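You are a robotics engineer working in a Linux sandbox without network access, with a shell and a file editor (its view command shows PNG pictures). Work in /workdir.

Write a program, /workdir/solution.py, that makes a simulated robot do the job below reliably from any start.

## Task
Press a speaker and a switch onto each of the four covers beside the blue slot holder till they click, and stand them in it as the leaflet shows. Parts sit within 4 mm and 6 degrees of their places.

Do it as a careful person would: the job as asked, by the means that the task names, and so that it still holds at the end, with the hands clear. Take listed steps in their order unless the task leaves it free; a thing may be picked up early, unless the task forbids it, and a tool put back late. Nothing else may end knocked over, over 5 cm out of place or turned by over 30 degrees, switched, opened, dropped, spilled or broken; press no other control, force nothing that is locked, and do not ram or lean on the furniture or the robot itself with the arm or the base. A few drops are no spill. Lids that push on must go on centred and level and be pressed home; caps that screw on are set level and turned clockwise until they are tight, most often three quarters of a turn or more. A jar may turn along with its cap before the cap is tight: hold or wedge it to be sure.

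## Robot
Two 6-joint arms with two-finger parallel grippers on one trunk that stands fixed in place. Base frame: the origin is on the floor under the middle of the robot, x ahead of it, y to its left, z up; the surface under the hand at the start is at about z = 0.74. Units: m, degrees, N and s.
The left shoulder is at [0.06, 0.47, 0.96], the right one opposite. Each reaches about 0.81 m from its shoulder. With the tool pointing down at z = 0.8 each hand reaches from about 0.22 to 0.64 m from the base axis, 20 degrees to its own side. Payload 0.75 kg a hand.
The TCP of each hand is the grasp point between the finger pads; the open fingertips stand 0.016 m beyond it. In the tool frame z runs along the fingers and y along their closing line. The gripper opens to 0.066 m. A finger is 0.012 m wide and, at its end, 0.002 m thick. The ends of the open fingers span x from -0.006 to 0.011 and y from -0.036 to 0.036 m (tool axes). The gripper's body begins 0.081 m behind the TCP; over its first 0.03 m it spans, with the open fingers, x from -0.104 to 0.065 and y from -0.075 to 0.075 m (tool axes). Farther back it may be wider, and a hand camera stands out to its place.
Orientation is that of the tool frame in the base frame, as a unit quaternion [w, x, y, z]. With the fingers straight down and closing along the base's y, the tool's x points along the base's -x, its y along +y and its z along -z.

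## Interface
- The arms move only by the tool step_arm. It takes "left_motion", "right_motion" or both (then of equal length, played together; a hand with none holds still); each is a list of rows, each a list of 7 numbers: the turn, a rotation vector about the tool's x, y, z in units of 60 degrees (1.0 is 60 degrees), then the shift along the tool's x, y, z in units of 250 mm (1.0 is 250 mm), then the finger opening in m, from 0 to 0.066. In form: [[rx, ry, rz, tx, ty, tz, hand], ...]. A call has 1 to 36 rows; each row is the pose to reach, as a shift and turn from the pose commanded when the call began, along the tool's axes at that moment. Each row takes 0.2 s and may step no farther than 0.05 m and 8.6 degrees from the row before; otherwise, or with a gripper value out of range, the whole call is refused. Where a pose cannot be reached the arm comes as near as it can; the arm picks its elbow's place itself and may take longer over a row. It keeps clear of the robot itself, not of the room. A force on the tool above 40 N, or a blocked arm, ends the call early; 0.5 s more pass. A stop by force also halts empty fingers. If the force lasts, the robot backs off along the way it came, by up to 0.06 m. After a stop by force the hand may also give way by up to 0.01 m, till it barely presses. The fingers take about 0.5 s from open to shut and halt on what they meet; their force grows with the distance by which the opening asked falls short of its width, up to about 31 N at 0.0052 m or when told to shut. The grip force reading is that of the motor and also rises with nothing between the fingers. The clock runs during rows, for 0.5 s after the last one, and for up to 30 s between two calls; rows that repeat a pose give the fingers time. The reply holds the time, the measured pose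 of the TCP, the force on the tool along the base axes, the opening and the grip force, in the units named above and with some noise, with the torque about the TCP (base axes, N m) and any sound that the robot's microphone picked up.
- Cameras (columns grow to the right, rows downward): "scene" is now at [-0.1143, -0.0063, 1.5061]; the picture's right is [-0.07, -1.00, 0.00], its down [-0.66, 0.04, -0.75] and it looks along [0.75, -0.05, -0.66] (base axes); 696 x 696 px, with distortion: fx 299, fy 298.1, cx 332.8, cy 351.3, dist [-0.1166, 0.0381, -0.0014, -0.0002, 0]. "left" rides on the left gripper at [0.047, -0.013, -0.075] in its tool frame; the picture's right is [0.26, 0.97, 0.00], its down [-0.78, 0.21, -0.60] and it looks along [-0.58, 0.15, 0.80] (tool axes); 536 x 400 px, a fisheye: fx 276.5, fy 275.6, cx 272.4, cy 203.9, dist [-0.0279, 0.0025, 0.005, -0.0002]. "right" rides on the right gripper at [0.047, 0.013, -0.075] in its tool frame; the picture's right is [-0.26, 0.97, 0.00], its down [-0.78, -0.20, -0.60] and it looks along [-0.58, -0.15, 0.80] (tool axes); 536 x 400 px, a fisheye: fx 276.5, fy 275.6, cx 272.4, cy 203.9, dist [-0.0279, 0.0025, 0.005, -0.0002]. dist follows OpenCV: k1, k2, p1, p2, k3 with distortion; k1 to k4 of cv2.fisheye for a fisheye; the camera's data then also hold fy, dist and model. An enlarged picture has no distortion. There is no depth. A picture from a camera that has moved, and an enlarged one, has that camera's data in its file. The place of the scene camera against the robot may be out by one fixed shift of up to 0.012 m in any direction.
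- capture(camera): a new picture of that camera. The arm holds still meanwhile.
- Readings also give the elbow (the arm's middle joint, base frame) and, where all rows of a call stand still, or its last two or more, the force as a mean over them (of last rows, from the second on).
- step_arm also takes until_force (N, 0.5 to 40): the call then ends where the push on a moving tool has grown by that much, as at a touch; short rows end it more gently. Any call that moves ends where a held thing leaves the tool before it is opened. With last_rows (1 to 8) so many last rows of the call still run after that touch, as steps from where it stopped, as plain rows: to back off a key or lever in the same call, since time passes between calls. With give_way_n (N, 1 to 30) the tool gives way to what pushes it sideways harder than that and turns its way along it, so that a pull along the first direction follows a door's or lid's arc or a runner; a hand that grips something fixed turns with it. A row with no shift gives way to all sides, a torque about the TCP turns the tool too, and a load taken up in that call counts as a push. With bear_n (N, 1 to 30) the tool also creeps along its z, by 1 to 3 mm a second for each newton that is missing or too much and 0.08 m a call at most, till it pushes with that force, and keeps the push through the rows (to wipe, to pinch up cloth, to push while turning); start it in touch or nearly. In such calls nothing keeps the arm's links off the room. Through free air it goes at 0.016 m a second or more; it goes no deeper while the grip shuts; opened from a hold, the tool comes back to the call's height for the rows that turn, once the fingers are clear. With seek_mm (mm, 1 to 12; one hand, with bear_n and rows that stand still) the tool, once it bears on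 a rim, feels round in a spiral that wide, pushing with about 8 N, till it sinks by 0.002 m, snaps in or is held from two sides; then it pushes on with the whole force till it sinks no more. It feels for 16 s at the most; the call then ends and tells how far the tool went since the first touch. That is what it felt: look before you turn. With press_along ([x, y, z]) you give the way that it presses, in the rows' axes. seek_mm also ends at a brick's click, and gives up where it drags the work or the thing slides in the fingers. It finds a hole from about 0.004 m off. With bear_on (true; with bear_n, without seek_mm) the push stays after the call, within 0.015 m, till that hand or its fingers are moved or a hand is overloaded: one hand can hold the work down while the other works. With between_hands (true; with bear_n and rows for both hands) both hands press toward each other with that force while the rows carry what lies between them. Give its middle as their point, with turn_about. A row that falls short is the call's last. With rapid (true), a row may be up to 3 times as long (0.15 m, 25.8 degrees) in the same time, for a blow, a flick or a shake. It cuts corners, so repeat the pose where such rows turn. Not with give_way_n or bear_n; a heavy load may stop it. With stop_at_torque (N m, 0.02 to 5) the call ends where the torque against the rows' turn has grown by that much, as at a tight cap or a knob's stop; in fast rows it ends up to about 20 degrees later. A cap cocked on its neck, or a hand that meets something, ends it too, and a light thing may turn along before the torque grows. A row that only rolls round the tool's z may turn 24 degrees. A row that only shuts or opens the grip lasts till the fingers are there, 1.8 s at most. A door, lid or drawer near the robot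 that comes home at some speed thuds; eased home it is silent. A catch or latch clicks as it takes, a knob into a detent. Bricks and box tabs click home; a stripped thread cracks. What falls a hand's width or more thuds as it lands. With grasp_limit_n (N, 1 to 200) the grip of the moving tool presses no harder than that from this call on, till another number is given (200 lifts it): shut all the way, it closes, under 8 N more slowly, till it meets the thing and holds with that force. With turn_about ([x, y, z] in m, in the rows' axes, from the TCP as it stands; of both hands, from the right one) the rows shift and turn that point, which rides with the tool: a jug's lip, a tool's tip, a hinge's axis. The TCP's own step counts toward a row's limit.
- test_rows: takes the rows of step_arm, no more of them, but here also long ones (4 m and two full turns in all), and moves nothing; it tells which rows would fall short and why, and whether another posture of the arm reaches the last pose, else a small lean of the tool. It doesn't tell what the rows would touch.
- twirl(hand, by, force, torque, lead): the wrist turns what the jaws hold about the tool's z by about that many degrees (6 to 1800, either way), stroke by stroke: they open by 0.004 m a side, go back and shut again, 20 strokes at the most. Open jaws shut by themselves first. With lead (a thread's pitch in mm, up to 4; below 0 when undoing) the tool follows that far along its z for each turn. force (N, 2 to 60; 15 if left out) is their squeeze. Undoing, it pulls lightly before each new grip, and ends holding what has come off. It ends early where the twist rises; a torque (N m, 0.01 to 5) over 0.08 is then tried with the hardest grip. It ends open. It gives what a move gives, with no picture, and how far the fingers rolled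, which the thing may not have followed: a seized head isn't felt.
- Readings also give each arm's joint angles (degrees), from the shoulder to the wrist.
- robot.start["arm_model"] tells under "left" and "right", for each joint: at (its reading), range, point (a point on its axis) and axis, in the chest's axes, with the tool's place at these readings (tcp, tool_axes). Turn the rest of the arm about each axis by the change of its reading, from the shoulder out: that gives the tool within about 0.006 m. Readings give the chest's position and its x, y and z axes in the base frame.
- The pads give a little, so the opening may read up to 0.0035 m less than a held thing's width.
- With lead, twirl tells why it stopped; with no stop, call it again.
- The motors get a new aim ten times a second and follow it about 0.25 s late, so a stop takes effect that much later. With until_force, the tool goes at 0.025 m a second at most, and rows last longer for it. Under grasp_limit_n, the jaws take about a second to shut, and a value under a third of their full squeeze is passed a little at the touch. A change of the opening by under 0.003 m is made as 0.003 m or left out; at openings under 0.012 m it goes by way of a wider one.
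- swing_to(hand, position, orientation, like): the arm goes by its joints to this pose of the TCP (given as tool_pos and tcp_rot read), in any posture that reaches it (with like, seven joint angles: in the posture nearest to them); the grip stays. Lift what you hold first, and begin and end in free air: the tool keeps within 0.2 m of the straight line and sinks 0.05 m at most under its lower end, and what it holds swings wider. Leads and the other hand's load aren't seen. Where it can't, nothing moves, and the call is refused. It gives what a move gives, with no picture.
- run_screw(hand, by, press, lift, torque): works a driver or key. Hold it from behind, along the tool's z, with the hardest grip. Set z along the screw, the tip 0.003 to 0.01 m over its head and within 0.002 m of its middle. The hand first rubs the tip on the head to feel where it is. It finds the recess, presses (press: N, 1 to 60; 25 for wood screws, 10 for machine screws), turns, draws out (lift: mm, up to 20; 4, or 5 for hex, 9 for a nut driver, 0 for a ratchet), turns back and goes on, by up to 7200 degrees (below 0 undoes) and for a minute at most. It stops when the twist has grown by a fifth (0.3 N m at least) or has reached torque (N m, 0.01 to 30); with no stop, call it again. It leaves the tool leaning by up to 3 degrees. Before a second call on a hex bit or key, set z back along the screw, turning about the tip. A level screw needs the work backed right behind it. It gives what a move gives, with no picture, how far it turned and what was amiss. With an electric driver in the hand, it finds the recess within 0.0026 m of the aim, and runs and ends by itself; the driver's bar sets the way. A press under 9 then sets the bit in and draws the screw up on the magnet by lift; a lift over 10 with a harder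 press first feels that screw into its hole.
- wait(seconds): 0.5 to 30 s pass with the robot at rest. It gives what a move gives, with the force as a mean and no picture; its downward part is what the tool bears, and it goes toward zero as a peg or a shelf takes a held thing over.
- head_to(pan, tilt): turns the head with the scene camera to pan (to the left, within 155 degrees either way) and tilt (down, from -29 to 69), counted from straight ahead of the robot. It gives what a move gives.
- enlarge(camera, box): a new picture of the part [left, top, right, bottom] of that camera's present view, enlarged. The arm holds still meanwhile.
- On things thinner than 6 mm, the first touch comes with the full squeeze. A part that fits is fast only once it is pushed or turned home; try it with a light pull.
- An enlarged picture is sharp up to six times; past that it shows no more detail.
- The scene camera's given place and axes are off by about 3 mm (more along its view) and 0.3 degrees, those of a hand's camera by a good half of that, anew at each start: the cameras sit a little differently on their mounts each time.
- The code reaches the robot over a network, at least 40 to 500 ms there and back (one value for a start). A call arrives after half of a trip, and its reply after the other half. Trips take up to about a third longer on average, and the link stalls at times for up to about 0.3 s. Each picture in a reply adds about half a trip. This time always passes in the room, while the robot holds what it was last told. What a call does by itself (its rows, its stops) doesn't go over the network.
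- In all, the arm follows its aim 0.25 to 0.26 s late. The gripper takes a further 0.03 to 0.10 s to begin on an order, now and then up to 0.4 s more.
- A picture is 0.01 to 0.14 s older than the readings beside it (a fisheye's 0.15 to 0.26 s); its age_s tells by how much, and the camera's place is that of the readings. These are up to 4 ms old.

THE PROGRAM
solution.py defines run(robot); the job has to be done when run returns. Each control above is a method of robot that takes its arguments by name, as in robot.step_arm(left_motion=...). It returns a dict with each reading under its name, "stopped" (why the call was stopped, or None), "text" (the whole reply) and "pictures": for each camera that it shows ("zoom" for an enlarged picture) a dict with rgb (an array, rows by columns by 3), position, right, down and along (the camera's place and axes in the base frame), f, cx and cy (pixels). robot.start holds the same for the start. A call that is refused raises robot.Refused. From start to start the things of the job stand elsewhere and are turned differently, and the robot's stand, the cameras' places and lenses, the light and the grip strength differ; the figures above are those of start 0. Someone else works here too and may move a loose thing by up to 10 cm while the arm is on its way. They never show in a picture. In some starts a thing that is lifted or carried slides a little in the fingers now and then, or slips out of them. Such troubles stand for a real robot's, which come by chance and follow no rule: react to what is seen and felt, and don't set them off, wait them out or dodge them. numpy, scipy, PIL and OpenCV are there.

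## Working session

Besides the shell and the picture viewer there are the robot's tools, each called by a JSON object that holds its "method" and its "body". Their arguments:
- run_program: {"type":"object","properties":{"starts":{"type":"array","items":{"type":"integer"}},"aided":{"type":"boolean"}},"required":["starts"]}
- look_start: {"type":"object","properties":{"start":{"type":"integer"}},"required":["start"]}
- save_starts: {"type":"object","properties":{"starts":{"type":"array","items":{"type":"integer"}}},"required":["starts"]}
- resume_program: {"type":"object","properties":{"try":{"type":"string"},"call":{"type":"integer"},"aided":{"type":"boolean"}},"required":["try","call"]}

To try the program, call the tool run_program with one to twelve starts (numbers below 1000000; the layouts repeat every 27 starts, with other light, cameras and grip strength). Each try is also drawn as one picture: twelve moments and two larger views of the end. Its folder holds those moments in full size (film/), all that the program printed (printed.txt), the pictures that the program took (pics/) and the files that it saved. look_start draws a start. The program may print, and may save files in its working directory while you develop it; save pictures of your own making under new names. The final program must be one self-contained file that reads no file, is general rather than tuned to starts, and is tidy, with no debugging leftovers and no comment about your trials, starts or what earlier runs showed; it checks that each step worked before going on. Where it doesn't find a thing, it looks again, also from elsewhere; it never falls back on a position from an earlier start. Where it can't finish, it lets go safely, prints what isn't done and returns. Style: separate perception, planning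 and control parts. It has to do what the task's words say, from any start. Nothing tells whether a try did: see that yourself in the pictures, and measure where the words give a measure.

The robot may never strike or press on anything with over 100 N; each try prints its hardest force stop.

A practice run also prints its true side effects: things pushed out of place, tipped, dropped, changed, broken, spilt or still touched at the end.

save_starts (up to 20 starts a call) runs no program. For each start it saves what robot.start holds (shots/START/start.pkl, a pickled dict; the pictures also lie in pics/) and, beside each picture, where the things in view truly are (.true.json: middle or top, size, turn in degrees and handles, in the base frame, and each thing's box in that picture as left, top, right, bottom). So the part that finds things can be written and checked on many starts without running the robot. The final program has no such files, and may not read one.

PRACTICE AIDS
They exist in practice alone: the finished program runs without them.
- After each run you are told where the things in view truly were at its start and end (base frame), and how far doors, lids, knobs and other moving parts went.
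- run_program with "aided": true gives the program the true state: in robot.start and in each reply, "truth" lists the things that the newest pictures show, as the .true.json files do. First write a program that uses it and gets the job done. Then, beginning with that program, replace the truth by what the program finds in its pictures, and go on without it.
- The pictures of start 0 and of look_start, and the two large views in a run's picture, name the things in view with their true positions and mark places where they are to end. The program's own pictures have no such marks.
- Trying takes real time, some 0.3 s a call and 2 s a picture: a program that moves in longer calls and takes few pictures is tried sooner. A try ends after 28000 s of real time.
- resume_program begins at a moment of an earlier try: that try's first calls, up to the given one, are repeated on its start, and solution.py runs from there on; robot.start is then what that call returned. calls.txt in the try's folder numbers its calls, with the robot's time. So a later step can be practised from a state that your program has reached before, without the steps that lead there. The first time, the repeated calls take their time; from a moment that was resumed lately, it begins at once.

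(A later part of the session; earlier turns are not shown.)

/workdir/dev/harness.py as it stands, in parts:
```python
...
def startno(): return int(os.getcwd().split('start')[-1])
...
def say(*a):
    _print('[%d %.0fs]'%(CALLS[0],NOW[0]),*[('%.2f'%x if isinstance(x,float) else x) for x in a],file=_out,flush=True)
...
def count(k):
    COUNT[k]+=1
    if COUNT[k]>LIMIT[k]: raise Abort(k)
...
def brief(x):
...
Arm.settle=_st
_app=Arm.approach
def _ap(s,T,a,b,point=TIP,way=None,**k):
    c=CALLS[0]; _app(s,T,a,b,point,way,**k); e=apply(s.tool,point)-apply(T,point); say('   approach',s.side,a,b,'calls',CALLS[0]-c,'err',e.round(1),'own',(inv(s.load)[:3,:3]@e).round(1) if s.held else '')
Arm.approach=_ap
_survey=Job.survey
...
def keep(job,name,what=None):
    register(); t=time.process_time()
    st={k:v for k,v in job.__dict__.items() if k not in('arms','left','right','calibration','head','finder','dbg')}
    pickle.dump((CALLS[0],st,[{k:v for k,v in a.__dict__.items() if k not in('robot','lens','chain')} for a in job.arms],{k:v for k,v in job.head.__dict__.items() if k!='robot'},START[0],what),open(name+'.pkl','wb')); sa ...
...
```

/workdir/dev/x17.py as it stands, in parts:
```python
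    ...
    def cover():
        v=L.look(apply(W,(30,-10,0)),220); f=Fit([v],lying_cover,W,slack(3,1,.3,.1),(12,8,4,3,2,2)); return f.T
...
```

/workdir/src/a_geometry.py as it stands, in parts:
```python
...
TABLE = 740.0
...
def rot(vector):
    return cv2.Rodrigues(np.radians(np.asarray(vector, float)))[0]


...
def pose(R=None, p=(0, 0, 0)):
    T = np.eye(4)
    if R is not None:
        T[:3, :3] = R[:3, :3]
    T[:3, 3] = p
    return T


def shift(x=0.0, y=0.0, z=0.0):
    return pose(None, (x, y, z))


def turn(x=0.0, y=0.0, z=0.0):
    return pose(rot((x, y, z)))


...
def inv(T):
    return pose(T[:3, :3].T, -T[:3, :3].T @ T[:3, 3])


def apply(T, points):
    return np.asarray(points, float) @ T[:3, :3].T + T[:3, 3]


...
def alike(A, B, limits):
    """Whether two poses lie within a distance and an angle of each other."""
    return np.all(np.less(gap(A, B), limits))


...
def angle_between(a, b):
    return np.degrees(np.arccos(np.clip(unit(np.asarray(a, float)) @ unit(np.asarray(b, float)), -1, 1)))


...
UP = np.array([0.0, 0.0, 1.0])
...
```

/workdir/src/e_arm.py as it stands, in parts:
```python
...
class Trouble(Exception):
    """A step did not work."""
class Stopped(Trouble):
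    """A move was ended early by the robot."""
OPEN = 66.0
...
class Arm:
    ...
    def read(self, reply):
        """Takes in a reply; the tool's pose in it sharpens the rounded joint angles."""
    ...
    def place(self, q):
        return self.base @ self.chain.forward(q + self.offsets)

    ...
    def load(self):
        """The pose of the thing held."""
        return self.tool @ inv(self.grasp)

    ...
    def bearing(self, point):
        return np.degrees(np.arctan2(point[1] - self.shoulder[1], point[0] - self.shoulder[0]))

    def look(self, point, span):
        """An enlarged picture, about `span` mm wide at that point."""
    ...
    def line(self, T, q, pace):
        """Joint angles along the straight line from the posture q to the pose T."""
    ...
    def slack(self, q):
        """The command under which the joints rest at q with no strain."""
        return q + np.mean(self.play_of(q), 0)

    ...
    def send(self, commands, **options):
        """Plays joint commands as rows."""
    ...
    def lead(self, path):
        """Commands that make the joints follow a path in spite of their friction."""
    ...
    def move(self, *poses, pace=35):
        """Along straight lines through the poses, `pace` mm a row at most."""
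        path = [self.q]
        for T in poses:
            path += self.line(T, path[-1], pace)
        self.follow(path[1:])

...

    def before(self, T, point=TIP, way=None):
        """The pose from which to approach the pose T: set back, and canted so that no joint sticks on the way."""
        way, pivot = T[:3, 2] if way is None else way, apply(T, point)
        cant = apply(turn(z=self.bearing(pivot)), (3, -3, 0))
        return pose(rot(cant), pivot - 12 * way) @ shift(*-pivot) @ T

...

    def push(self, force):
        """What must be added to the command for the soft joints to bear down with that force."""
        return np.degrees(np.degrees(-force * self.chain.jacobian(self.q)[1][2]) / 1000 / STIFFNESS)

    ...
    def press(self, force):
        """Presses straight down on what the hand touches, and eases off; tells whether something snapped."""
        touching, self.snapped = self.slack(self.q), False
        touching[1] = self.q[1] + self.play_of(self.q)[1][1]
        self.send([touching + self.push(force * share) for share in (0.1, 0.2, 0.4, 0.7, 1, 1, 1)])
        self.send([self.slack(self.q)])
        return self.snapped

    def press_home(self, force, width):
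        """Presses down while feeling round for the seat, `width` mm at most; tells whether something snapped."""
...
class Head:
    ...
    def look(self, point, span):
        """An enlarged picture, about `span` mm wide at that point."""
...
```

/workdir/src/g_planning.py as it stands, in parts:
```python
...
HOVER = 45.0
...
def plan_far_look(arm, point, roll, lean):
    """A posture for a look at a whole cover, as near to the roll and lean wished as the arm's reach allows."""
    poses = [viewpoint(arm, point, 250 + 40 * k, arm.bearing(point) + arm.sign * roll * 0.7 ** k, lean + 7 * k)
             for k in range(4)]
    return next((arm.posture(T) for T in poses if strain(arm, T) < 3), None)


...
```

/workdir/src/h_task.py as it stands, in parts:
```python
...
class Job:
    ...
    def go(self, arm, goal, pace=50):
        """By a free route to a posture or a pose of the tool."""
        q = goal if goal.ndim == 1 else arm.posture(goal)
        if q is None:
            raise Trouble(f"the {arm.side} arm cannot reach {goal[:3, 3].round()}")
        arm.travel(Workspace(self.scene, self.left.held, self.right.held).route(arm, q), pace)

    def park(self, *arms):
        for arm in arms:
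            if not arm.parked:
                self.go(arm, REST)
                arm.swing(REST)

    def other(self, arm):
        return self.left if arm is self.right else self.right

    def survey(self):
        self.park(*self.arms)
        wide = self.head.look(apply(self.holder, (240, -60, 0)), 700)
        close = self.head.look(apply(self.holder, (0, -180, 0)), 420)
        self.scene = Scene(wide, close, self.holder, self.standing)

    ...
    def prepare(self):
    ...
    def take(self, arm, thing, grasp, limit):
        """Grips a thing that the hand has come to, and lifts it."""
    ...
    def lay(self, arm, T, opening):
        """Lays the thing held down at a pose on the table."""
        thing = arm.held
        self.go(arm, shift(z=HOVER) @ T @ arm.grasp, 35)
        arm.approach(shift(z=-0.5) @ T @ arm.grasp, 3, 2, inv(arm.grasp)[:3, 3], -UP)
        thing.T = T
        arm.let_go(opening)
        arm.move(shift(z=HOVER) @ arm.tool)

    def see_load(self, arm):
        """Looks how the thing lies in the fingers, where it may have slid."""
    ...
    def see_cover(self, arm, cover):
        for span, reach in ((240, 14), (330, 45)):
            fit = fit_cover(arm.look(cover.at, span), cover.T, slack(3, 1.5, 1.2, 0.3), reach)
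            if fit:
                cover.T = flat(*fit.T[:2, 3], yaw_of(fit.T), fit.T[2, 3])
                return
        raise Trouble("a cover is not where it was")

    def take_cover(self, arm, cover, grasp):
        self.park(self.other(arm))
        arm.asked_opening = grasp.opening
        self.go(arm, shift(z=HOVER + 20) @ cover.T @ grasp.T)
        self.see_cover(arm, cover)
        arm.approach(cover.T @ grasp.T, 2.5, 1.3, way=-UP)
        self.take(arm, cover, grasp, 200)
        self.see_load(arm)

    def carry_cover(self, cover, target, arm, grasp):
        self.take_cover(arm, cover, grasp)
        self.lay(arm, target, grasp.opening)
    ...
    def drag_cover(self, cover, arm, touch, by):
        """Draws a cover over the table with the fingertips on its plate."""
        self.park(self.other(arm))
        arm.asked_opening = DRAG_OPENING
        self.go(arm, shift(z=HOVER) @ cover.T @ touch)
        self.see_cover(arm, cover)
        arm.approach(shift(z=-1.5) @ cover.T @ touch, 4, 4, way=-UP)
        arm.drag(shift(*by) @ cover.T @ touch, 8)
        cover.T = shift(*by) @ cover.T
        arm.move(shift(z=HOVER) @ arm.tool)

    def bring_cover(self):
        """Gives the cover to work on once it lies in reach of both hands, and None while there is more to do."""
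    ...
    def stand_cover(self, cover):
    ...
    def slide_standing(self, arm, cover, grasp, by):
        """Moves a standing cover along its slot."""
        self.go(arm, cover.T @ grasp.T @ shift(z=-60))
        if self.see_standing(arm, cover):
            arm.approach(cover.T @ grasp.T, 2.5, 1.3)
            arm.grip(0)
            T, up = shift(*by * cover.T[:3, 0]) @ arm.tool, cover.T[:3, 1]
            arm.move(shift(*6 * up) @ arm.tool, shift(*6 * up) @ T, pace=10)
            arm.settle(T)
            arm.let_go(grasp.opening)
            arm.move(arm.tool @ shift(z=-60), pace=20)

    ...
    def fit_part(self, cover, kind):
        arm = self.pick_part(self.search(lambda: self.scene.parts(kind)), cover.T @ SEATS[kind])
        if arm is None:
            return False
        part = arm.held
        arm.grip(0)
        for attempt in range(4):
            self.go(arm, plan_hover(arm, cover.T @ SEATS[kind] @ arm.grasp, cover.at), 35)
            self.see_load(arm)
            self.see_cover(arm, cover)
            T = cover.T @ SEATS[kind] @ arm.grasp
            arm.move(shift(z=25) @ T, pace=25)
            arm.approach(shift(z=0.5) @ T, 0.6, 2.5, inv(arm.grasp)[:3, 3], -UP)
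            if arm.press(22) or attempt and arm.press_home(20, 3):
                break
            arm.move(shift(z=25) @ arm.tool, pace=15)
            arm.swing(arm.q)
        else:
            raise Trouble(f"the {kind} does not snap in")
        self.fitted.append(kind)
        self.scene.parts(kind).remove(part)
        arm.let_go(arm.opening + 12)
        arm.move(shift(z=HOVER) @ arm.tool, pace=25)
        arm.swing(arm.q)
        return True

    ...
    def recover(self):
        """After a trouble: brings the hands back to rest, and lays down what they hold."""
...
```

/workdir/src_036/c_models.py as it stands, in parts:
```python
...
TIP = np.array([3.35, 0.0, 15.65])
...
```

```bash
cd /workdir && cat src/b_vision.py; sed -n 1,130p src/a_geometry.py
```

```text
# ======================================================================================
# Perception, part 1: cameras and the fitting of edge models to pictures.
# ======================================================================================

class View:
    """A picture with its lens and the pose T of its camera."""

    def __init__(self, data):
        self.rgb = np.asarray(data["rgb"], np.float32)[..., :3]
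        self.f = np.array([data["f"], data.get("fy", data["f"])], float)
        self.c = np.array([data["cx"], data["cy"]], float) - 0.5
        self.lens = data.get("model")
        self.dist = np.array(data.get("dist", []), float)
        axes = square_up(np.array([data["right"], data["down"], data["along"]]).T)
        self.T = pose(axes, 1000 * np.array(data["position"], float))
        self.screens = []

    @property
    def eye(self):
        return self.T[:3, 3]

    def pixels(self, points):
        X = apply(inv(self.T), points)
        if self.lens == "fisheye":
            r = np.hypot(X[..., 0], X[..., 1]) + 1e-9
            t = np.arctan2(r, X[..., 2])
            xy = X[..., :2] * (t * np.polyval(np.r_[self.dist[::-1], 1], t * t) / r)[..., None]
        else:
            xy = X[..., :2] / np.maximum(X[..., 2:], 0.1)
            if self.dist.any():
                k1, k2, p1, p2, k3 = self.dist
                x, y = xy[..., 0], xy[..., 1]
                r2 = x * x + y * y
                g = 1 + r2 * (k1 + r2 * (k2 + r2 * k3))
                xy = np.stack([x * g + 2 * p1 * x * y + p2 * (r2 + 2 * x * x),
                               y * g + p1 * (r2 + 2 * y * y) + 2 * p2 * x * y], -1)
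        return xy * self.f + self.c

    def rays(self, pixels):
        """Directions through the pixels of a picture without distortion."""
        xy = (np.asarray(pixels, float) - self.c) / self.f
        return unit(np.concatenate([xy, np.ones_like(xy[..., :1])], -1)) @ self.T[:3, :3].T

    def on_level(self, pixels, z):
        rays = self.rays(pixels)
        return self.eye + rays * (z - self.eye[2]) / rays[..., 2:]

    def shows(self, points, border=3):
        """Which points lie in the picture with none of the screens before them."""
        uv = self.pixels(points)
        seen = ((uv > border) & (uv < np.array(self.rgb.shape[1::-1]) - 1 - border)).all(-1)
        seen &= apply(inv(self.T), points)[..., 2] > 5
        for screen in self.screens:
            seen &= ~screen.hides(self.eye, points)
        return seen

    def colours(self, pixels):
        return np.stack([sample(self.rgb[..., k], pixels) for k in range(3)], -1)

    def rectified(self, T, xs, ys):
        """The picture as it lies on the xy plane of the pose T."""
        grid = np.stack(np.broadcast_arrays(xs[None, :], ys[:, None], 0.0), -1)
        uv = self.pixels(apply(T, grid)).astype(np.float32)
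        return cv2.remap(self.rgb, uv[..., 0], uv[..., 1], cv2.INTER_LINEAR)


def sample(image, pixels):
    return map_coordinates(image, [pixels[..., 1], pixels[..., 0]], order=1, mode="nearest")


class Solid:
    """A convex body: all points with normals . point <= offsets."""

    def __init__(self, normals, offsets):
        self.normals, self.offsets = np.asarray(normals, float), np.asarray(offsets, float)

    @staticmethod
    def box(low, high):
        return Solid(np.vstack([np.eye(3), -np.eye(3)]), np.r_[high, -np.asarray(low, float)])

    @staticmethod
    def disc(centre, radius, z0, z1):
        normals = circle((0, 0, 0), 1.0, 16)[0]
        return Solid(np.vstack([normals, [0, 0, 1], [0, 0, -1]]), np.r_[normals[:, :2] @ centre + radius, z1, -z0])

    def placed(self, T):
        normals = self.normals @ T[:3, :3].T
        return Solid(normals, self.offsets + normals @ T[:3, 3])

    def grown(self, by):
        return Solid(self.normals, self.offsets + by * np.linalg.norm(self.normals, axis=1))

    def distance(self, points):
        return ((points @ self.normals.T - self.offsets) / np.linalg.norm(self.normals, axis=1)).max(-1)

    def span(self, eye, directions):
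        """Where the rays enter and leave the body, in lengths of their directions."""
        speed = directions @ self.normals.T
        t = (self.offsets - self.normals @ eye) / np.where(np.abs(speed) < 1e-9, 1e-9, speed)
        return np.where(speed <= -1e-9, t, 0).max(-1), np.where(speed > -1e-9, t, 1e9).min(-1)

    def hides(self, eye, points):
        enter, leave = self.span(eye, points - eye)
        return enter < np.minimum(leave, 1)


def segment(a, b, spacing):
    a, b = np.asarray(a, float), np.asarray(b, float)
    n = max(1, round(np.linalg.norm(b - a) / spacing))
    return a + (b - a) * ((np.arange(n) + 0.5) / n)[:, None], np.tile(unit(b - a), (n, 1))


def circle(centre, radius, n, start=0.0, end=360.0):
    a = np.radians(start + (end - start) * (np.arange(n) + 0.5) / n)
    return (centre + radius * np.c_[np.cos(a), np.sin(a), 0 * a],
            np.c_[-np.sin(a), np.cos(a), 0 * a] * np.sign(end - start))


def join(parts):
    return tuple(np.vstack(column) for column in zip(*parts))


def distinct(points, tangents, eye, spacing):
    """The edge points that neither run toward the eye nor fall on another edge as seen from there."""
    axes = facing(eye)[:3, :2] @ (1, 1j)
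    at, along = points @ axes * np.linalg.norm(eye) / np.linalg.norm(points - eye, axis=1), tangents @ axes
    kept = np.flatnonzero(np.abs(along) > 0.3)
    at, length, along = at[kept], np.abs(along[kept]), along[kept] / np.abs(along[kept])
    apart = (at[None] - at[:, None]) / along[:, None]
    same = ((np.abs(apart.imag) < 0.3 * spacing) & (np.abs(apart.real) < 0.6 * spacing * length[:, None])
            & (np.abs((along[None] / along[:, None]).imag) < 0.5))
    kept = kept[~np.triu(same, 1).any(0)]
    return points[kept], tangents[kept]


def greenness(rgb):
    return rgb[..., 1:2] - 0.75 * rgb[..., 0:1]


def blueness(rgb):
    return 200 * (rgb[..., 2:3] - rgb[..., 1:2]) / (rgb[..., 2:3] + rgb[..., 1:2] + 10)


def brightness(rgb):
    return rgb.mean(-1, keepdims=True)


def strongest_colour(rgb):
    return rgb.max(-1, keepdims=True)


def colour(rgb):
    return rgb / np.sqrt(3)


def find_edges(view, points, tangents, reach, offset, channel=colour, polarity=0, least=4.0):
    """Looks across each model edge for the strongest step in the picture.

    Polarity +1 asks for a rise toward the outside of an outline that runs anticlockwise.
    Gives the pixels found, the directions across the edges, and the steps (0 where none).
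    """
    uv = view.pixels(points) + offset
    along = unit(view.pixels(points + 0.05 * tangents) + offset - uv)
    across = np.c_[-along[:, 1], along[:, 0]]
    steps = np.arange(-reach - 3, reach + 3.01, 0.5)
    lines = uv[:, None] + steps[:, None] * across[:, None]
    profile = channel(np.mean([view.colours(lines + s * along[:, None]) for s in (-1.3, 0, 1.3)], 0))
    slope = 2 * gaussian_filter1d(profile, 2, axis=1, order=1, mode="nearest")
    slope = polarity * slope[..., 0] if polarity else np.linalg.norm(slope, axis=-1)
    peaks = (slope[:, 6:-6] >= slope[:, 5:-7]) & (slope[:, 6:-6] >= slope[:, 7:-5])
    merit = np.sqrt(np.maximum(slope[:, 6:-6], 0)) * peaks * (1 - 0.6 * (steps[6:-6] / reach) ** 2)
    rows, best = np.arange(len(uv)), merit.argmax(1) + 6
    a, b, c = (slope[rows, best + k] for k in (-1, 0, 1))
    found = steps[best] + 0.25 * np.clip((a - c) / np.minimum(a - 2 * b + c, -1e-9), -1, 1)
    return uv + found[:, None] * across, across, b * (merit.max(1) > 0) * (b > least)


def edge_directions(image, faint=3.0):
    """The direction across the edge at each pixel, as a complex number of twice the angle and of length 0 to 1."""
    gx, gy = (cv2.Sobel(np.float32(image), cv2.CV_32F, *d, scale=0.125) for d in ((1, 0), (0, 1)))
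    doubled = np.atleast_3d((gx + 1j * gy) ** 2).sum(-1)
    return np.complex64(doubled / (np.abs(doubled) + faint ** 2))


class EdgeMap:
    """The directions of a view's edges, blurred to `grain` pixels, for sliding a model over them."""

    def __init__(self, view, grain, channel=colour):
        self.view, self.grain = view, max(1.0, grain)
        image = channel(cv2.GaussianBlur(view.rgb, (0, 0), 0.5 * self.grain))
        self.directions = edge_directions(cv2.resize(image, None, fx=1 / self.grain, fy=1 / self.grain))

    def agreement(self, model, T, poses):
        """How well the model's edges, as seen at the pose T, agree with the picture at each of the poses."""
        view, directions = self.view, np.pad(self.directions, 1)
        points, tangents = join([group[:2] for group in model(apply(inv(T), view.eye))])
        seen = view.shows(apply(T, points))
        uv, ahead = (view.pixels(np.einsum("nij,kj->nki", poses[:, :3, :3], p[seen]) + poses[:, None, :3, 3])
                     for p in (points, points + 0.05 * tangents))
        u, v = np.moveaxis(np.int32((uv + 0.5) / self.grain + 1), -1, 0)
        found = directions[np.clip(v, 0, directions.shape[0] - 1), np.clip(u, 0, directions.shape[1] - 1)]
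        return -((unit(ahead - uv) @ (1, -1j)) ** 2 * found).real.sum(1)

    def slide(self, model, T, reach):
        """Shifts the pose across the line of sight by up to `reach` mm to where the model's edges agree best.

        Gives the agreement (1 at the most) and that pose.
        """
        view = self.view
        points, tangents = join([group[:2] for group in model(apply(inv(T), view.eye))])
        points, tangents = apply(T, points), tangents @ T[:3, :3].T
        seen = view.shows(points)
        if seen.sum() < 10:
            return 0.0, T
        uv = view.pixels(points[seen])
        along = unit(view.pixels(points[seen] + 0.05 * tangents[seen]) - uv) @ (1, 1j)
        scale = view.f[0] / self.grain / apply(inv(view.T), T[:3, 3])[2]
        n = int(np.ceil(reach * scale))
        windows = sliding_window_view(np.pad(self.directions, n + 1), (2 * n + 1, 2 * n + 1))
        u, v = np.int32((uv + 0.5) / self.grain + 1).T
        scores = -np.tensordot(np.complex64(along.conj() ** 2), windows[v, u], 1).real / len(u)
        row, column = np.unravel_index(scores.argmax(), scores.shape)
        return float(scores.max()), shift(*view.T[:3, :2] @ (column - n, row - n) / scale) @ T


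def facing(direction):
    """A turn that takes z to the direction."""
    z = unit(np.asarray(direction, float))
    x = unit(np.cross((0.01, 0.02, 1) if abs(z[2]) < 0.9 else (1, 0, 0), z))
    return pose(np.c_[x, np.cross(z, x), z])


class Templates:
    """The edges of a small model as seen from all sides, for finding it however it lies."""

    def __init__(self, model, middle, radius, grain, sides=220, rolls=32):
        self.grain, self.half = grain, int(radius / grain) + 1
        self.poses, cells, values = [], [], []
        for k in range(sides):
            z, a = (2 * k + 1) / sides - 1, 2.39996 * k
            side = inv(facing((np.sqrt(1 - z * z) * np.cos(a), np.sqrt(1 - z * z) * np.sin(a), z))) @ shift(*-middle)
            points, tangents = join([group[:2] for group in model(apply(inv(side), (0, 0, -140)))])
            points, tangents = apply(side, points)[:, :2] @ (1, 1j), (tangents @ side[:3, :3].T)[:, :2] @ (1, 1j)
            weights = -(tangents.conj() / (np.abs(tangents) + 1e-6)) ** 2 * np.abs(tangents)
            weights /= np.abs(weights).sum() ** 0.6 * 100 ** 0.4
            for roll in np.arange(rolls) * 360 / rolls:
                spin = np.exp(1j * np.radians(roll))
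                at = np.round(points * spin / grain) + self.half * (1 + 1j)
                self.poses.append(turn(z=roll) @ side)
                cells.append(np.int32(at.imag * (2 * self.half + 1) + at.real))
                values.append(np.complex64(weights / spin ** 2))
        self.matrix = csr_matrix((np.concatenate(values), np.concatenate(cells), np.cumsum([0, *map(len, cells)])),
                                 (len(cells), (2 * self.half + 1) ** 2))

    def search(self, view, point, reach, count):
        """The likeliest poses whose middle lies within `reach` mm of the point, unlike one another."""
        n, plane = int(reach / self.grain), shift(*point) @ facing(point - view.eye)
        fine = np.arange(-3 * (n + self.half) - 1, 3 * (n + self.half) + 2) * self.grain / 3
        image = cv2.GaussianBlur(colour(view.rectified(plane, fine, fine)), (0, 0), 1.2)[1::3, 1::3]
        windows = sliding_window_view(edge_directions(image), (2 * n + 1, 2 * n + 1)).reshape(-1, (2 * n + 1) ** 2)
        scores = (self.matrix @ windows).real
        rows, columns = self.grain * (np.array(np.divmod(scores.argmax(1), 2 * n + 1)) - n)
        return unlike((plane @ shift(columns[k], rows[k]) @ self.poses[k]
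                       for k in np.argsort(-scores.max(1))[:40 * count]), count, (3, 22))


class Matches:
    """Edges of a model at the pose T, matched to one view.

    A model is a function of the eye's place that gives groups of
    (points, tangents, channel, polarity, least step), all in the model's frame.
    """

    def __init__(self, view, model, T, reach, offset):
        self.view, self.looked = view, 0
        found = [(np.zeros((0, 3)), np.zeros((0, 2)), np.zeros((0, 2)))]
        for points, tangents, *how in model(apply(inv(T), view.eye)):
            seen = view.shows(apply(T, points))
            if seen.any():
                pixels, across, steps = find_edges(view, apply(T, points[seen]), tangents[seen] @ T[:3, :3].T,
                                                   reach, offset, *how)
                found.append((points[seen][steps > 0], pixels[steps > 0], across[steps > 0]))
                self.looked += seen.sum()
        self.points, self.pixels, self.across = join(found)

    def errors(self, T, offset):
        return ((self.view.pixels(apply(T, self.points)) + offset - self.pixels) * self.across).sum(1)


class Fit:
    """The pose T that brings a model's edges onto those in the views.

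    `slack` tells how far the pose may lie from the guess, in mm along and degrees about the model's
    axes; `reaches` are the widths of the searches, and `play` how far each view may be off, in pixels.
    """

    def __init__(self, views, model, guess, slack, reaches, play=0.0):
        slack = np.asarray(slack, float)
        x = np.zeros(6 + 2 * len(views))
        for reach in reaches:
            offsets = play * x[6:].reshape(-1, 2)
            self.matches = [Matches(view, model, guess @ step(x[:6] * slack), reach, offset)
                            for view, offset in zip(views, offsets)]

            def errors(x):
                T = guess @ step(x[:6] * slack)
                return np.concatenate([m.errors(T, play * own) for m, own in zip(self.matches, x[6:].reshape(-1, 2))])

            scale = max(0.3, reach / 5)
            for _ in range(4):
                e = errors(x)
                J = np.stack([(errors(x + 1e-3 * d) - e) * 1e3 for d in np.eye(len(x))], 1)
                weights = 1 / (scale ** 2 + e ** 2) / 4
                normal = J.T @ (J * weights[:, None]) + np.eye(len(x))
                x = x - np.linalg.solve(normal, J.T @ (e * weights) + x)
        self.T, self.offsets = guess @ step(x[:6] * slack), play * x[6:].reshape(-1, 2)
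        self.hits = int((np.abs(errors(x)) < 0.7).sum())
        self.share = self.hits / max(1, sum(m.looked for m in self.matches))
        self.covariance = np.linalg.inv(normal)[:6, :6] * np.outer(slack, slack)


"""Fits a speaker and a switch to each of four covers and stands the covers in the slot holder."""
import contextlib
import functools
import itertools

import cv2
import numpy as np
from numpy.lib.stride_tricks import sliding_window_view
from scipy.ndimage import gaussian_filter1d, map_coordinates
from scipy.sparse import csr_matrix

# ======================================================================================
# Geometry. Lengths are in mm and angles in degrees; a pose is a 4 x 4 matrix.
# ======================================================================================

TABLE = 740.0
SIDES = ("left", "right")


def rot(vector):
    return cv2.Rodrigues(np.radians(np.asarray(vector, float)))[0]


def rotvec(R):
    R = R[:3, :3]
    w = np.array([R[2, 1] - R[1, 2], R[0, 2] - R[2, 0], R[1, 0] - R[0, 1]]) / 2
    s, c = np.linalg.norm(w), (np.trace(R) - 1) / 2
    if c < -0.99:
        return np.degrees(cv2.Rodrigues(np.ascontiguousarray(R))[0].ravel())
    return np.degrees(w * (np.arctan2(s, c) / s if s > 1e-12 else 1.0))


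def pose(R=None, p=(0, 0, 0)):
    T = np.eye(4)
    if R is not None:
        T[:3, :3] = R[:3, :3]
    T[:3, 3] = p
    return T


def shift(x=0.0, y=0.0, z=0.0):
    return pose(None, (x, y, z))


def turn(x=0.0, y=0.0, z=0.0):
    return pose(rot((x, y, z)))


def step(x):
    return pose(rot(x[3:6]), x[:3])


def unstep(T):
    return np.r_[T[:3, 3], rotvec(T)]


def inv(T):
    return pose(T[:3, :3].T, -T[:3, :3].T @ T[:3, 3])


def apply(T, points):
    return np.asarray(points, float) @ T[:3, :3].T + T[:3, 3]


def blend(A, B, t):
    return pose(A[:3, :3] @ rot(t * rotvec(inv(A) @ B)), (1 - t) * A[:3, 3] + t * B[:3, 3])


def gap(A, B):
    """Distance and angle between two poses."""
    return np.linalg.norm(A[:3, 3] - B[:3, 3]), np.linalg.norm(rotvec(inv(A) @ B))


def alike(A, B, limits):
    """Whether two poses lie within a distance and an angle of each other."""
    return np.all(np.less(gap(A, B), limits))


def unlike(poses, count, limits):
    """The first so many of the poses that are not alike."""
    found = []
    for T in poses:
        if len(found) < count and not any(alike(T, other, limits) for other in found):
            found.append(T)
    return found


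def unit(v):
    return v / (np.linalg.norm(v, axis=-1, keepdims=True) + 1e-12)


def square_up(M):
    u, _, vt = np.linalg.svd(np.asarray(M, float))
    return u @ vt


def flat(x, y, yaw, z=TABLE):
    return shift(x, y, z) @ turn(z=yaw)


def yaw_of(T):
    return np.degrees(np.arctan2(T[1, 0], T[0, 0]))


def wrap(angle):
    return (angle + 180.0) % 360.0 - 180.0


def from_quaternion(q):
    q = unit(np.asarray(q, float))
    return rot(unit(q[1:]) * 2 * np.degrees(np.arctan2(np.linalg.norm(q[1:]), q[0])))


def to_quaternion(T):
    v = np.radians(rotvec(T))
    half = np.linalg.norm(v) / 2
    return [float(np.cos(half))] + [float(a) for a in unit(v) * np.sin(half)]


def angle_between(a, b):
    return np.degrees(np.arccos(np.clip(unit(np.asarray(a, float)) @ unit(np.asarray(b, float)), -1, 1)))


def turning(a, b):
    """The least turn that takes the direction a to the direction b."""
    return pose(rot(unit(np.cross(a, b)) * angle_between(a, b)))


UP = np.array([0.0, 0.0, 1.0])
ALL_AXES = np.eye(3)
```

```bash
cd /workdir && cat dev/lib.py dev/v.py dev/l.sh dev/sum.py mk.sh; cat dev/x36.py
```

```text
import pickle,glob,json,sys,os,time
for _f in sorted(glob.glob('/workdir/src/*.py')): exec(compile(open(_f).read(),_f,'exec'))
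np.set_printoptions(precision=2,suppress=True,linewidth=220)
def plot(series,w=400,h=300,title=''):
    im=np.full((h,w,3),255,np.uint8); X=np.concatenate([s[0] for s in series]);Y=np.concatenate([s[1] for s in series])
    x0,x1,y0,y1=X.min(),X.max()+1e-9,Y.min(),Y.max()+1e-9
    for k,(x,y) in enumerate(series):
        P=np.c_[10+(np.array(x)-x0)/(x1-x0)*(w-20),h-10-(np.array(y)-y0)/(y1-y0)*(h-35)].astype(np.int32); c=[(200,0,0),(0,130,0),(0,0,220),(0,0,0),(200,120,0),(150,0,150)][k%6]
        cv2.polylines(im,[P],False,c,1,cv2.LINE_AA)
        for p in P: cv2.circle(im,tuple(p),2,c,-1)
    cv2.putText(im,'%s x %.2f..%.2f y %.2f..%.2f'%(title,x0,x1,y0,y1),(5,15),0,0.45,(0,0,0)); return im
def save(ims,cols=3,f='/tmp/m.png',size=None):
    if size: ims=[cv2.resize(i,(size,i.shape[0]*size//i.shape[1]),interpolation=cv2.INTER_AREA) for i in ims]
    h=max(i.shape[0] for i in ims); w=max(i.shape[1] for i in ims); cols=min(cols,len(ims))
    W=np.zeros((h*((len(ims)+cols-1)//cols),w*cols,3),np.uint8)
    for k,i in enumerate(ims): W[k//cols*h:k//cols*h+i.shape[0],k%cols*w:k%cols*w+i.shape[1]]=i
    cv2.imwrite(f,W[:,:,::-1])
def bright(rgb,g=1.8): return (255*np.clip(rgb/255.*g,0,1)**.7).astype(np.uint8)
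def dots(im,pts,col=(255,0,0),scale=1,r=10):
    for p in pts:
        if np.all(abs(p)<3000): cv2.circle(im,tuple(int(x) for x in ((p+.5)*scale-.5)*16),r,col,-1,cv2.LINE_AA,4)
    return im
def picture(f):
    d=json.load(open(f[:-4]+'.json')); d['rgb']=cv2.imread(f)[:,:,::-1].copy(); return d
def views(run):
    LOG,V=pickle.load(open('/workdir/runs/%s/log.pkl'%run,'rb')); out={}
    F=[f for f in sorted(glob.glob('/workdir/runs/%s/pics/*_zoom.png'%run)) if json.load(open(f[:-4]+'.json'))['position'][2]<1.4]
    for (n,d),f in zip(V.items(),F[-len(V):]):
        v=View(picture(f)); v.T=d['T']; v.__dict__.update(tool=d['tool'],o=d['o'],h=d['h'],p=d['p'],q=d['q']); v.screens=[s.grown(.5).placed(d['tool']) for s in finger_solids(d['o'])]; out[n]=v
    return out
def overlay(v,model,T,g=1.2,col=(255,0,0),im=None,r=9):
    im=bright(v.rgb,g) if im is None else im
    for P,*_ in model(apply(inv(T),v.eye)):
        P=apply(T,P); dots(im,v.pixels(P[v.shows(P)]),col,r=r)
    return im
def label(im,t): cv2.putText(im,str(t),(4,16),0,.55,(255,255,0),2); return im
def nviews(run):
    out={}
    for n,d in pickle.load(open('/workdir/runs/%s/log.pkl'%run,'rb')).items():
        v=View(dict(d['data'],rgb=cv2.imread('/workdir/runs/%s/v%d.png'%(run,n))[:,:,::-1])); v.__dict__.update({k:x for k,x in d.items() if k!='data'}); v.call=n
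        if 'tool' in d: v.screens=[s.grown(.5).placed(d['tool']) for s in finger_solids(d['o'])]
        out[n]=v
    return out
exec(open('/workdir/dev/lib.py').read())
V=nviews(sys.argv[1]); a=sys.argv[2]; size=int(sys.argv[3]) if len(sys.argv)>3 else 320
N=[n for n in V if int(a.split('-')[0])<=n<=int(a.split('-')[1])] if '-' in a else [int(x) for x in a.split(',')]
ims=[]
for n in N:
    v=V[n]; im=bright(v.rgb,1.5)
    for m,T,g in v.fits[-2:]: overlay(v,globals()[m],T,im=im,r=int(10*696/size))
    ims.append(label(cv2.resize(im,(size,size),interpolation=cv2.INTER_AREA),'%d %s'%(n,v.h)))
save(ims,min(len(ims),1600//size))
# usage: l.sh RUN from to [all]
awk -v a=$2 -v b=$3 '{n=substr($1,2)+0; if(n>=a&&n<=b) print}' /workdir/runs/$1/log.txt | if [ -z "$4" ]; then grep -v "nudge\|  go \|kept\|SOUND snap\|it sank"; else cat; fi | sed 's/  */ /g; s/silver power //; s/green safe //; s/bare safe //' | cut -c1-${W:-150}
import sys,glob,re,json
for d in sorted(glob.glob('/workdir/runs/%s_start*'%sys.argv[1]),key=lambda d:int(d.split('start')[-1])):
    L=open(d+'/log.txt').read().split('\n'); print('==',d.split('/')[-1],L[-2][:40])
    for i,l in enumerate(L):
        if re.search(r'PRINT|Traceback|Error|REFUSED|STOP (?!.*it sank and bears)|SOUND (?!snap)|press \w+ False|NONE|SLIDE_STANDING l|SET_DOWN [lr]|XXX|-> \((clear|put)',l): print('  ',l[:170])
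    print('   stand err',*[l.split('->')[1].split()[0] for l in L if 'MEASURE_STANDING ->' in l])
cat /workdir/src/*.py /workdir/dev/harness.py /workdir/dev/$1.py > /workdir/solution.py; python3 -m py_compile /workdir/solution.py
python3 /workdir/dev/lint.py
def fit_part(self,cover,kind):
    arm = self.pick_part(self.search(lambda: self.scene.parts(kind)), cover.T @ SEATS[kind])
    if arm is None: return False
    part=arm.held; arm.grip(0); d=np.array([(1,0,0),(0,1,0),(-1,0,0),(0,-1,0)][(startno()//2)%4])
    for off in (3,2.2,1.6,1.1,0.6,0,0):
        self.go(arm, plan_hover(arm, cover.T @ SEATS[kind] @ arm.grasp, cover.at), 35)
        self.see_load(arm); self.see_cover(arm, cover)
        T = cover.T @ SEATS[kind] @ shift(*off*d) @ arm.grasp
        arm.move(shift(z=25) @ T, pace=25)
        arm.approach(shift(z=0.5) @ T, 0.6, 4, inv(arm.grasp)[:3, 3], -UP)
        e=unstep(inv(cover.T@SEATS[kind])@arm.load); ok=arm.press(22)
        say('XXX',kind,arm.side,'at',e.round(1),ok,'after',unstep(inv(cover.T@SEATS[kind])@arm.load).round(1)[:3])
        if ok: break
        arm.move(shift(z=25) @ arm.tool, pace=15)
    self.fitted.append(kind); self.scene.parts(kind).remove(part)
    arm.let_go(arm.opening + 12); arm.move(shift(z=HOVER) @ arm.tool, pace=25); self.see_cover(arm,cover)
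    if kind=='switch': raise Abort('done')
    return True
Job.fit_part=fit_part
def experiment(robot): _run(robot)
```

```bash
cd /workdir && grep -l "left the tool" runs/*/log.txt | while read f; do echo "== $f"; grep -B9 -m3 "STOP.*left the tool" $f | grep -v "nudge\|kept" | sed 's/  */ /g' | cut -c1-140 | tail -22; done | head -120
```

```text
== runs/036_start3/log.txt
[259 434s] TAKE left cover<[351. 21.7 739.6] 179> G(w34.4 o54 t12 c0.5) 200
[260 435s] grip left (0, 200) -> 33.90
[261 437s] go left [361. -25. 806.] err [ 0.7 -1.2 -0.3] [-0.1 0. 0.1] q [ 61. 51. 59. -7. 65. -119.]
[262 437s] TRUE bare safe cover [351. 22. 794.] 180.00 0 [0.784, 0.803]
[262 437s] fit 262 raised 0.64 84 off [ 0.2 0.3 -1.2 -1. -0.2 0.1]
[263 440s] STOP stopped in row 4 (left hand): the held thing left the tool; the commanded pose is now the measured one
== runs/036_start6/log.txt
[463 849s] TAKE left switch<[254.9 280.8 740.8] 102> G(w26.8 o35 t99 c0.0) 15
[464 850s] grip left (0, 15) -> 26.00
[465 852s] go left [253. 285. 799.] err [ 1.5 -1.9 2.1] [-0.6 -0.4 -0.6] q [ 40. 11. 134. 7. 42. -143.]
[466 852s] TRUE silver power switch [249. 286. 791.] 112.00 91 [0.787, 0.795]
[466 852s] fit 466 switch 0.66 195 off [ 0.9 -0.4 3.1 -15.4 -0.1 -0.5] tilt 91
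[466 852s] HAND_OVER left <[370. -25. 810.] 84> G(w6 o20 t0 c0.0)
[467 858s] STOP stopped in row 3 (left hand): the held thing left the tool; the commanded pose is now the measured one
== runs/036_start7/log.txt
[45 68s] TAKE left cover<[348.8 -7.9 739.4] -90> G(w34.4 o54 t0 c0.0) 200
[46 69s] grip left (0, 200) -> 34.30
[47 71s] go left [396. 12. 804.] err [2.1 0.3 0.5] [-0. -0.2 0.3] q [ 53. 55. 49. 3. 74. 140.]
[48 71s] TRUE bare safe cover [358. -10. 794.] -90.00 0 [0.785, 0.804]
[48 71s] fit 48 raised 0.81 94 off [ 0.7 0.1 1.1 1.2 -1.3 0.1]
[48 71s] LAY left <[305. -15. 740.] 90> 54
[49 77s] STOP stopped in row 19 (left hand): the held thing left the tool; the commanded pose is now the measured one
== runs/044_start7/log.txt
[46 68s] LAY left <[305. -15. 740.] 90> 54
[47 75s] go left [258. -34. 803.] err [-1.1 2.2 -3.5] [ 0.3 0. -0. ] q [ 68. 47. 66. 3. 64. -24.]
[48 76s] go left [257. -33. 766.] err [0.2 1.2 0.6] [ 0.5 0.3 -0.2] q [ 69. 49. 69. -1. 57. -21.]
[49 79s] settle left [ 1.9 -1.6 7.6] F [-3.1 6.8 1.7]
[49 79s] PRINT Trying again: the left hand is held up short of [258. -33. 757.].
[49 79s] RECOVER
[51 81s] LAY left <[349. -7.9 739.6] -90> 54
[52 88s] go left [396. 10. 802.] err [ 1.4 -0.7 -1.4] [-0.2 -0.1 0.1] q [ 53. 55. 50. 3. 73. 140.]
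[53 90s] go left [395. 10. 772.] err [-0.6 -0.5 1.1] [-0.1 0.3 -0.4] q [ 54. 55. 57. 0. 63. 142.]
[54 92s] STOP stopped in row 6 (left hand): the held thing left the tool; the commanded pose is now the measured one
```

```bash
cd /workdir && cp -r src src_046 && python3 - <<'E'
import re
p='src/e_arm.py'; s=open(p).read()
a=s.index("    def before(self"); b=s.index("    def push(self")
s=s[:a]+'''    def before(self, T, point=TIP, way=None, cant=3):
        """The pose from which to approach the pose T: set back, and canted so that no joint sticks on the way."""
        way, pivot = T[:3, 2] if way is None else way, apply(T, point)
        return pose(rot(apply(turn(z=self.bearing(pivot)), (cant, -cant, 0))), pivot - 12 * way) @ shift(*-pivot) @ T

    def settle(self, T):
        """Moves straight to a pose and takes the strain off the joints, which would else creep on."""
        path = self.line(T, self.q, 17)
        commands = self.lead(path)
        self.send(commands + [commands[-1], self.slack(path[-1])])

    def gets_to(self, T, across, along, point=TIP, way=None, cant=3):
        """Comes to a pose along a way, and anew while a point of the tool ends farther off than allowed."""
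        way, aimed = T[:3, 2] if way is None else way, T
        for attempt in range(5):
            if not alike(self.tool, self.before(aimed, point, way, cant), (4, 2.5)):
                self.move(self.before(aimed, point, way, cant), pace=25)
            self.settle(aimed)
            error = apply(self.tool, point) - apply(T, point)
            miss = max(abs(error @ way) / along, np.linalg.norm(np.cross(error, way)) / across)
            if miss < 1 + 0.15 * attempt or np.linalg.norm(error) > 8:
                break
            aimed = shift(*-np.clip(error / 2, -1, 1)) @ aimed
        return np.linalg.norm(error) < max(across, along) + 1.5

    def approach(self, T, *allowed, **how):
        if not self.gets_to(T, *allowed, **how):
            raise Trouble(f"the {self.side} hand is held up short of {T[:3, 3].round()}")

'''+s[b:]
open(p,'w').write(s)
p='src/h_task.py'; s=open(p).read()
def rep(a,b):
    global s
    assert s.count(a)==1,(a,s.count(a)); s=s.replace(a,b)
rep("3, 2, inv(arm.grasp)[:3, 3], -UP)","3, 2.5, inv(arm.grasp)[:3, 3], -UP, cant=0)")
rep("4, 4, way=-UP)","4, 4, way=-UP, cant=0)")
rep("            arm.approach(cover.T @ grasp.T, 2.5, 1.3)\n","            arm.approach(cover.T @ grasp.T, 2.5, 1.5, cant=0)\n")
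rep('''            arm.approach(shift(z=0.5) @ T, 0.6, 2.5, inv(arm.grasp)[:3, 3], -UP)
            if arm.press(22) or attempt and arm.press_home(20, 3):
''','''            on_seat = arm.gets_to(shift(z=1.5) @ T, 0.8, 2.5, inv(arm.grasp)[:3, 3], -UP)
            if on_seat and (arm.press(22) or attempt and arm.press_home(20, 3)):
''')
open(p,'w').write(s)
p='dev/harness.py'; s=open(p).read()
rep('''_app=Arm.approach
def _ap(s,T,a,b,point=TIP,way=None,**k):
    c=CALLS[0]; _app(s,T,a,b,point,way,**k); e=''','''_app=Arm.gets_to
def _ap(s,T,a,b,point=TIP,way=None,**k):
    c=CALLS[0]; r=_app(s,T,a,b,point,way,**k); e=''')
rep('''if s.held else '')
Arm.approach=_ap''','''if s.held else ''); return r
Arm.gets_to=_ap''')
open(p,'w').write(s)
E
grep -h "kept.*stand_cover" runs/044_start*/log.txt runs/036_start[0124]/log.txt | head -30; python3 dev/v.py 036_start7 57,58 700
```

```text
[216 390s] kept k216 stand_cover
[337 610s] kept k337 stand_cover
[448 787s] kept k448 stand_cover
[569 983s] kept k569 stand_cover
[145 282s] kept k145 stand_cover
[254 484s] kept k254 stand_cover
[389 732s] kept k389 stand_cover
[558 1055s] kept k558 stand_cover
[145 233s] kept k145 stand_cover
[260 439s] kept k260 stand_cover
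[370 630s] kept k370 stand_cover
[490 836s] kept k490 stand_cover
[125 201s] kept k125 stand_cover
[254 400s] kept k254 stand_cover
[384 628s] kept k384 stand_cover
[536 870s] kept k536 stand_cover
```

View /tmp/m.png

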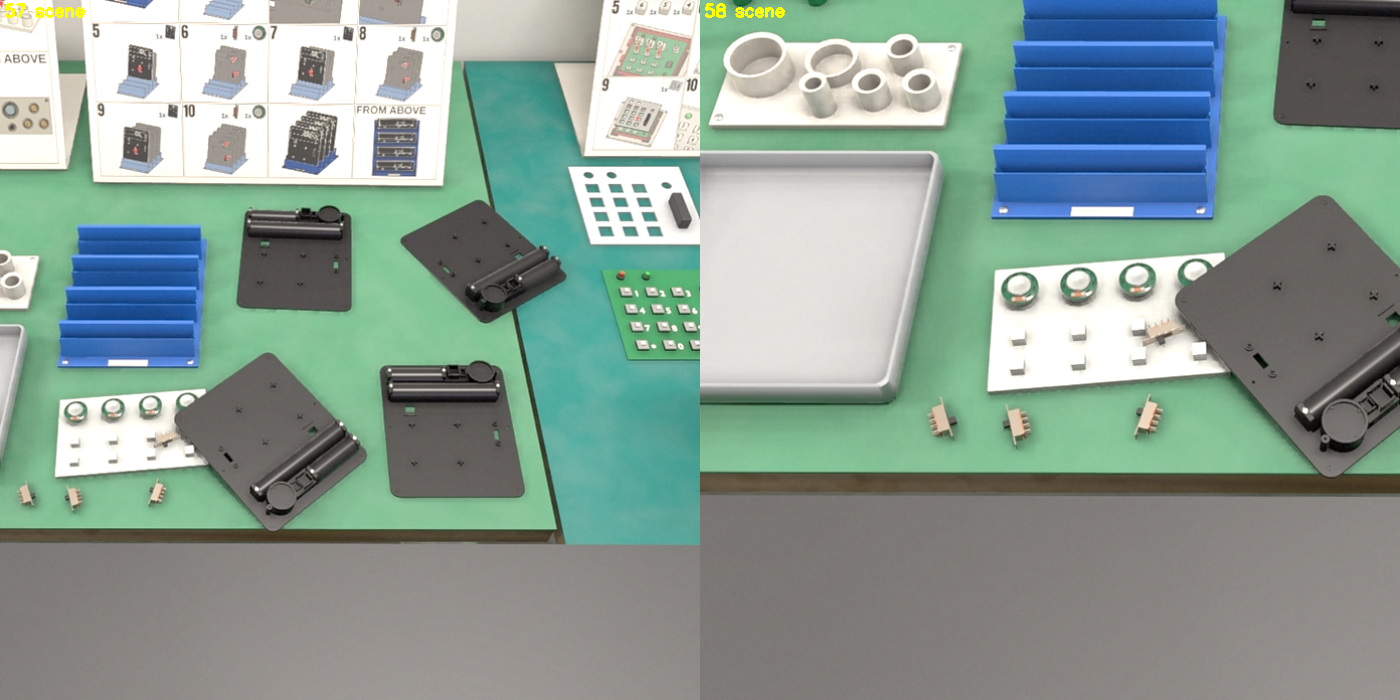

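```bash
cd /workdir && python3 - <<'E'
p='src/h_task.py'; s=open(p).read()
def rep(a,b):
    global s
    assert s.count(a)==1,(a,s.count(a)); s=s.replace(a,b)
rep('''        self.go(arm, shift(z=HOVER + 20) @ cover.T @ grasp.T)
        self.see_cover(arm, cover)
        arm.approach(cover.T @ grasp.T, 2.5, 1.3, way=-UP)
        self.take(arm, cover, grasp, 200)
        self.see_load(arm)
''','''        self.go(arm, shift(z=HOVER + 20) @ cover.T @ grasp.T)
        arm.move(shift(z=25) @ cover.T @ grasp.T, pace=25)
        self.see_cover(arm, cover)
        arm.approach(cover.T @ grasp.T, 2.5, 1.5, way=-UP, cant=0)
        self.take(arm, cover, grasp, 200)
        if not self.see_load(arm):
            raise Trouble("the cover does not lie in the fingers as it should")
''')
open(p,'w').write(s)
E
cat >> dev/harness.py <<'E'
DROP=[]
_follow2=Arm.follow
def _f2(s,path):
    if DROP and s.held and DROP[0](s,path) is not None:
        fr=DROP.pop(0)(s,path); c=s.lead(path); n=max(1,int(round(fr*len(c)))); c=c[:n+1]
        step=s.robot.step_arm; o=s.opening
        def call(control,**k):
            rows=k[s.side+'_motion']
            for r in rows[-2:]: r[6]=min(66,o+14)/1000
            return Arm.call(s,control,**k)
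        s.call=call
        try: s.send(c)
        finally: del s.call
        say('XXX DROP',s.held.kind,'fr %.2f'%fr,n,len(path),brief(s.load),'tilt %.0f'%angle_between(s.load[:3,2],UP)); s.asked_opening=0; s.send([s.command])
        raise Stopped('provoked: the held thing left the tool')
    return _follow2(s,path)
Arm.follow=_f2
E
cat > dev/x38.py <<'E'
def experiment(robot):
    job=Job(robot); job.prepare(); n=startno(); k=n%3; fr=(0.35,0.55,0.7,0.85,1.0)[n%5]
    while True:
        job.survey(); cover=job.bring_cover()
        if not cover: continue
        if job.standing==k: DROP.append(lambda s,path: fr if angle_between((s.place(path[-1])@inv(s.grasp))[:3,2],UP)>60 else None)
        try: job.stand_cover(cover)
        except Stopped: break
    at=job.left.load; job.recover(); p=np.r_[at[:2,3],TABLE+30]
    job.head.look(p,420)
    for arm,roll,lean in ((job.left,0,5),(job.left,70,25),(job.left,-60,25),(job.right,0,15)):
        q=plan_far_look(arm,p,roll,lean)
        if q is not None:
            job.park(job.other(arm)); arm.asked_opening=OPEN; job.go(arm,q); arm.look(p,420)
    job.park(*job.arms); keep(job,'fallen',(cover,at)); say('XXX',[ (np.array(x['centre'])*1000,x['yaw'],x['tilt']) for x in (robot.last.get('truth') or {}).get('things',[]) if 'cover' in x['name']] if 0 else '')
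E
sh mk.sh x38
```

```text
no attribute part size 1009
no attribute part shape 1010
```

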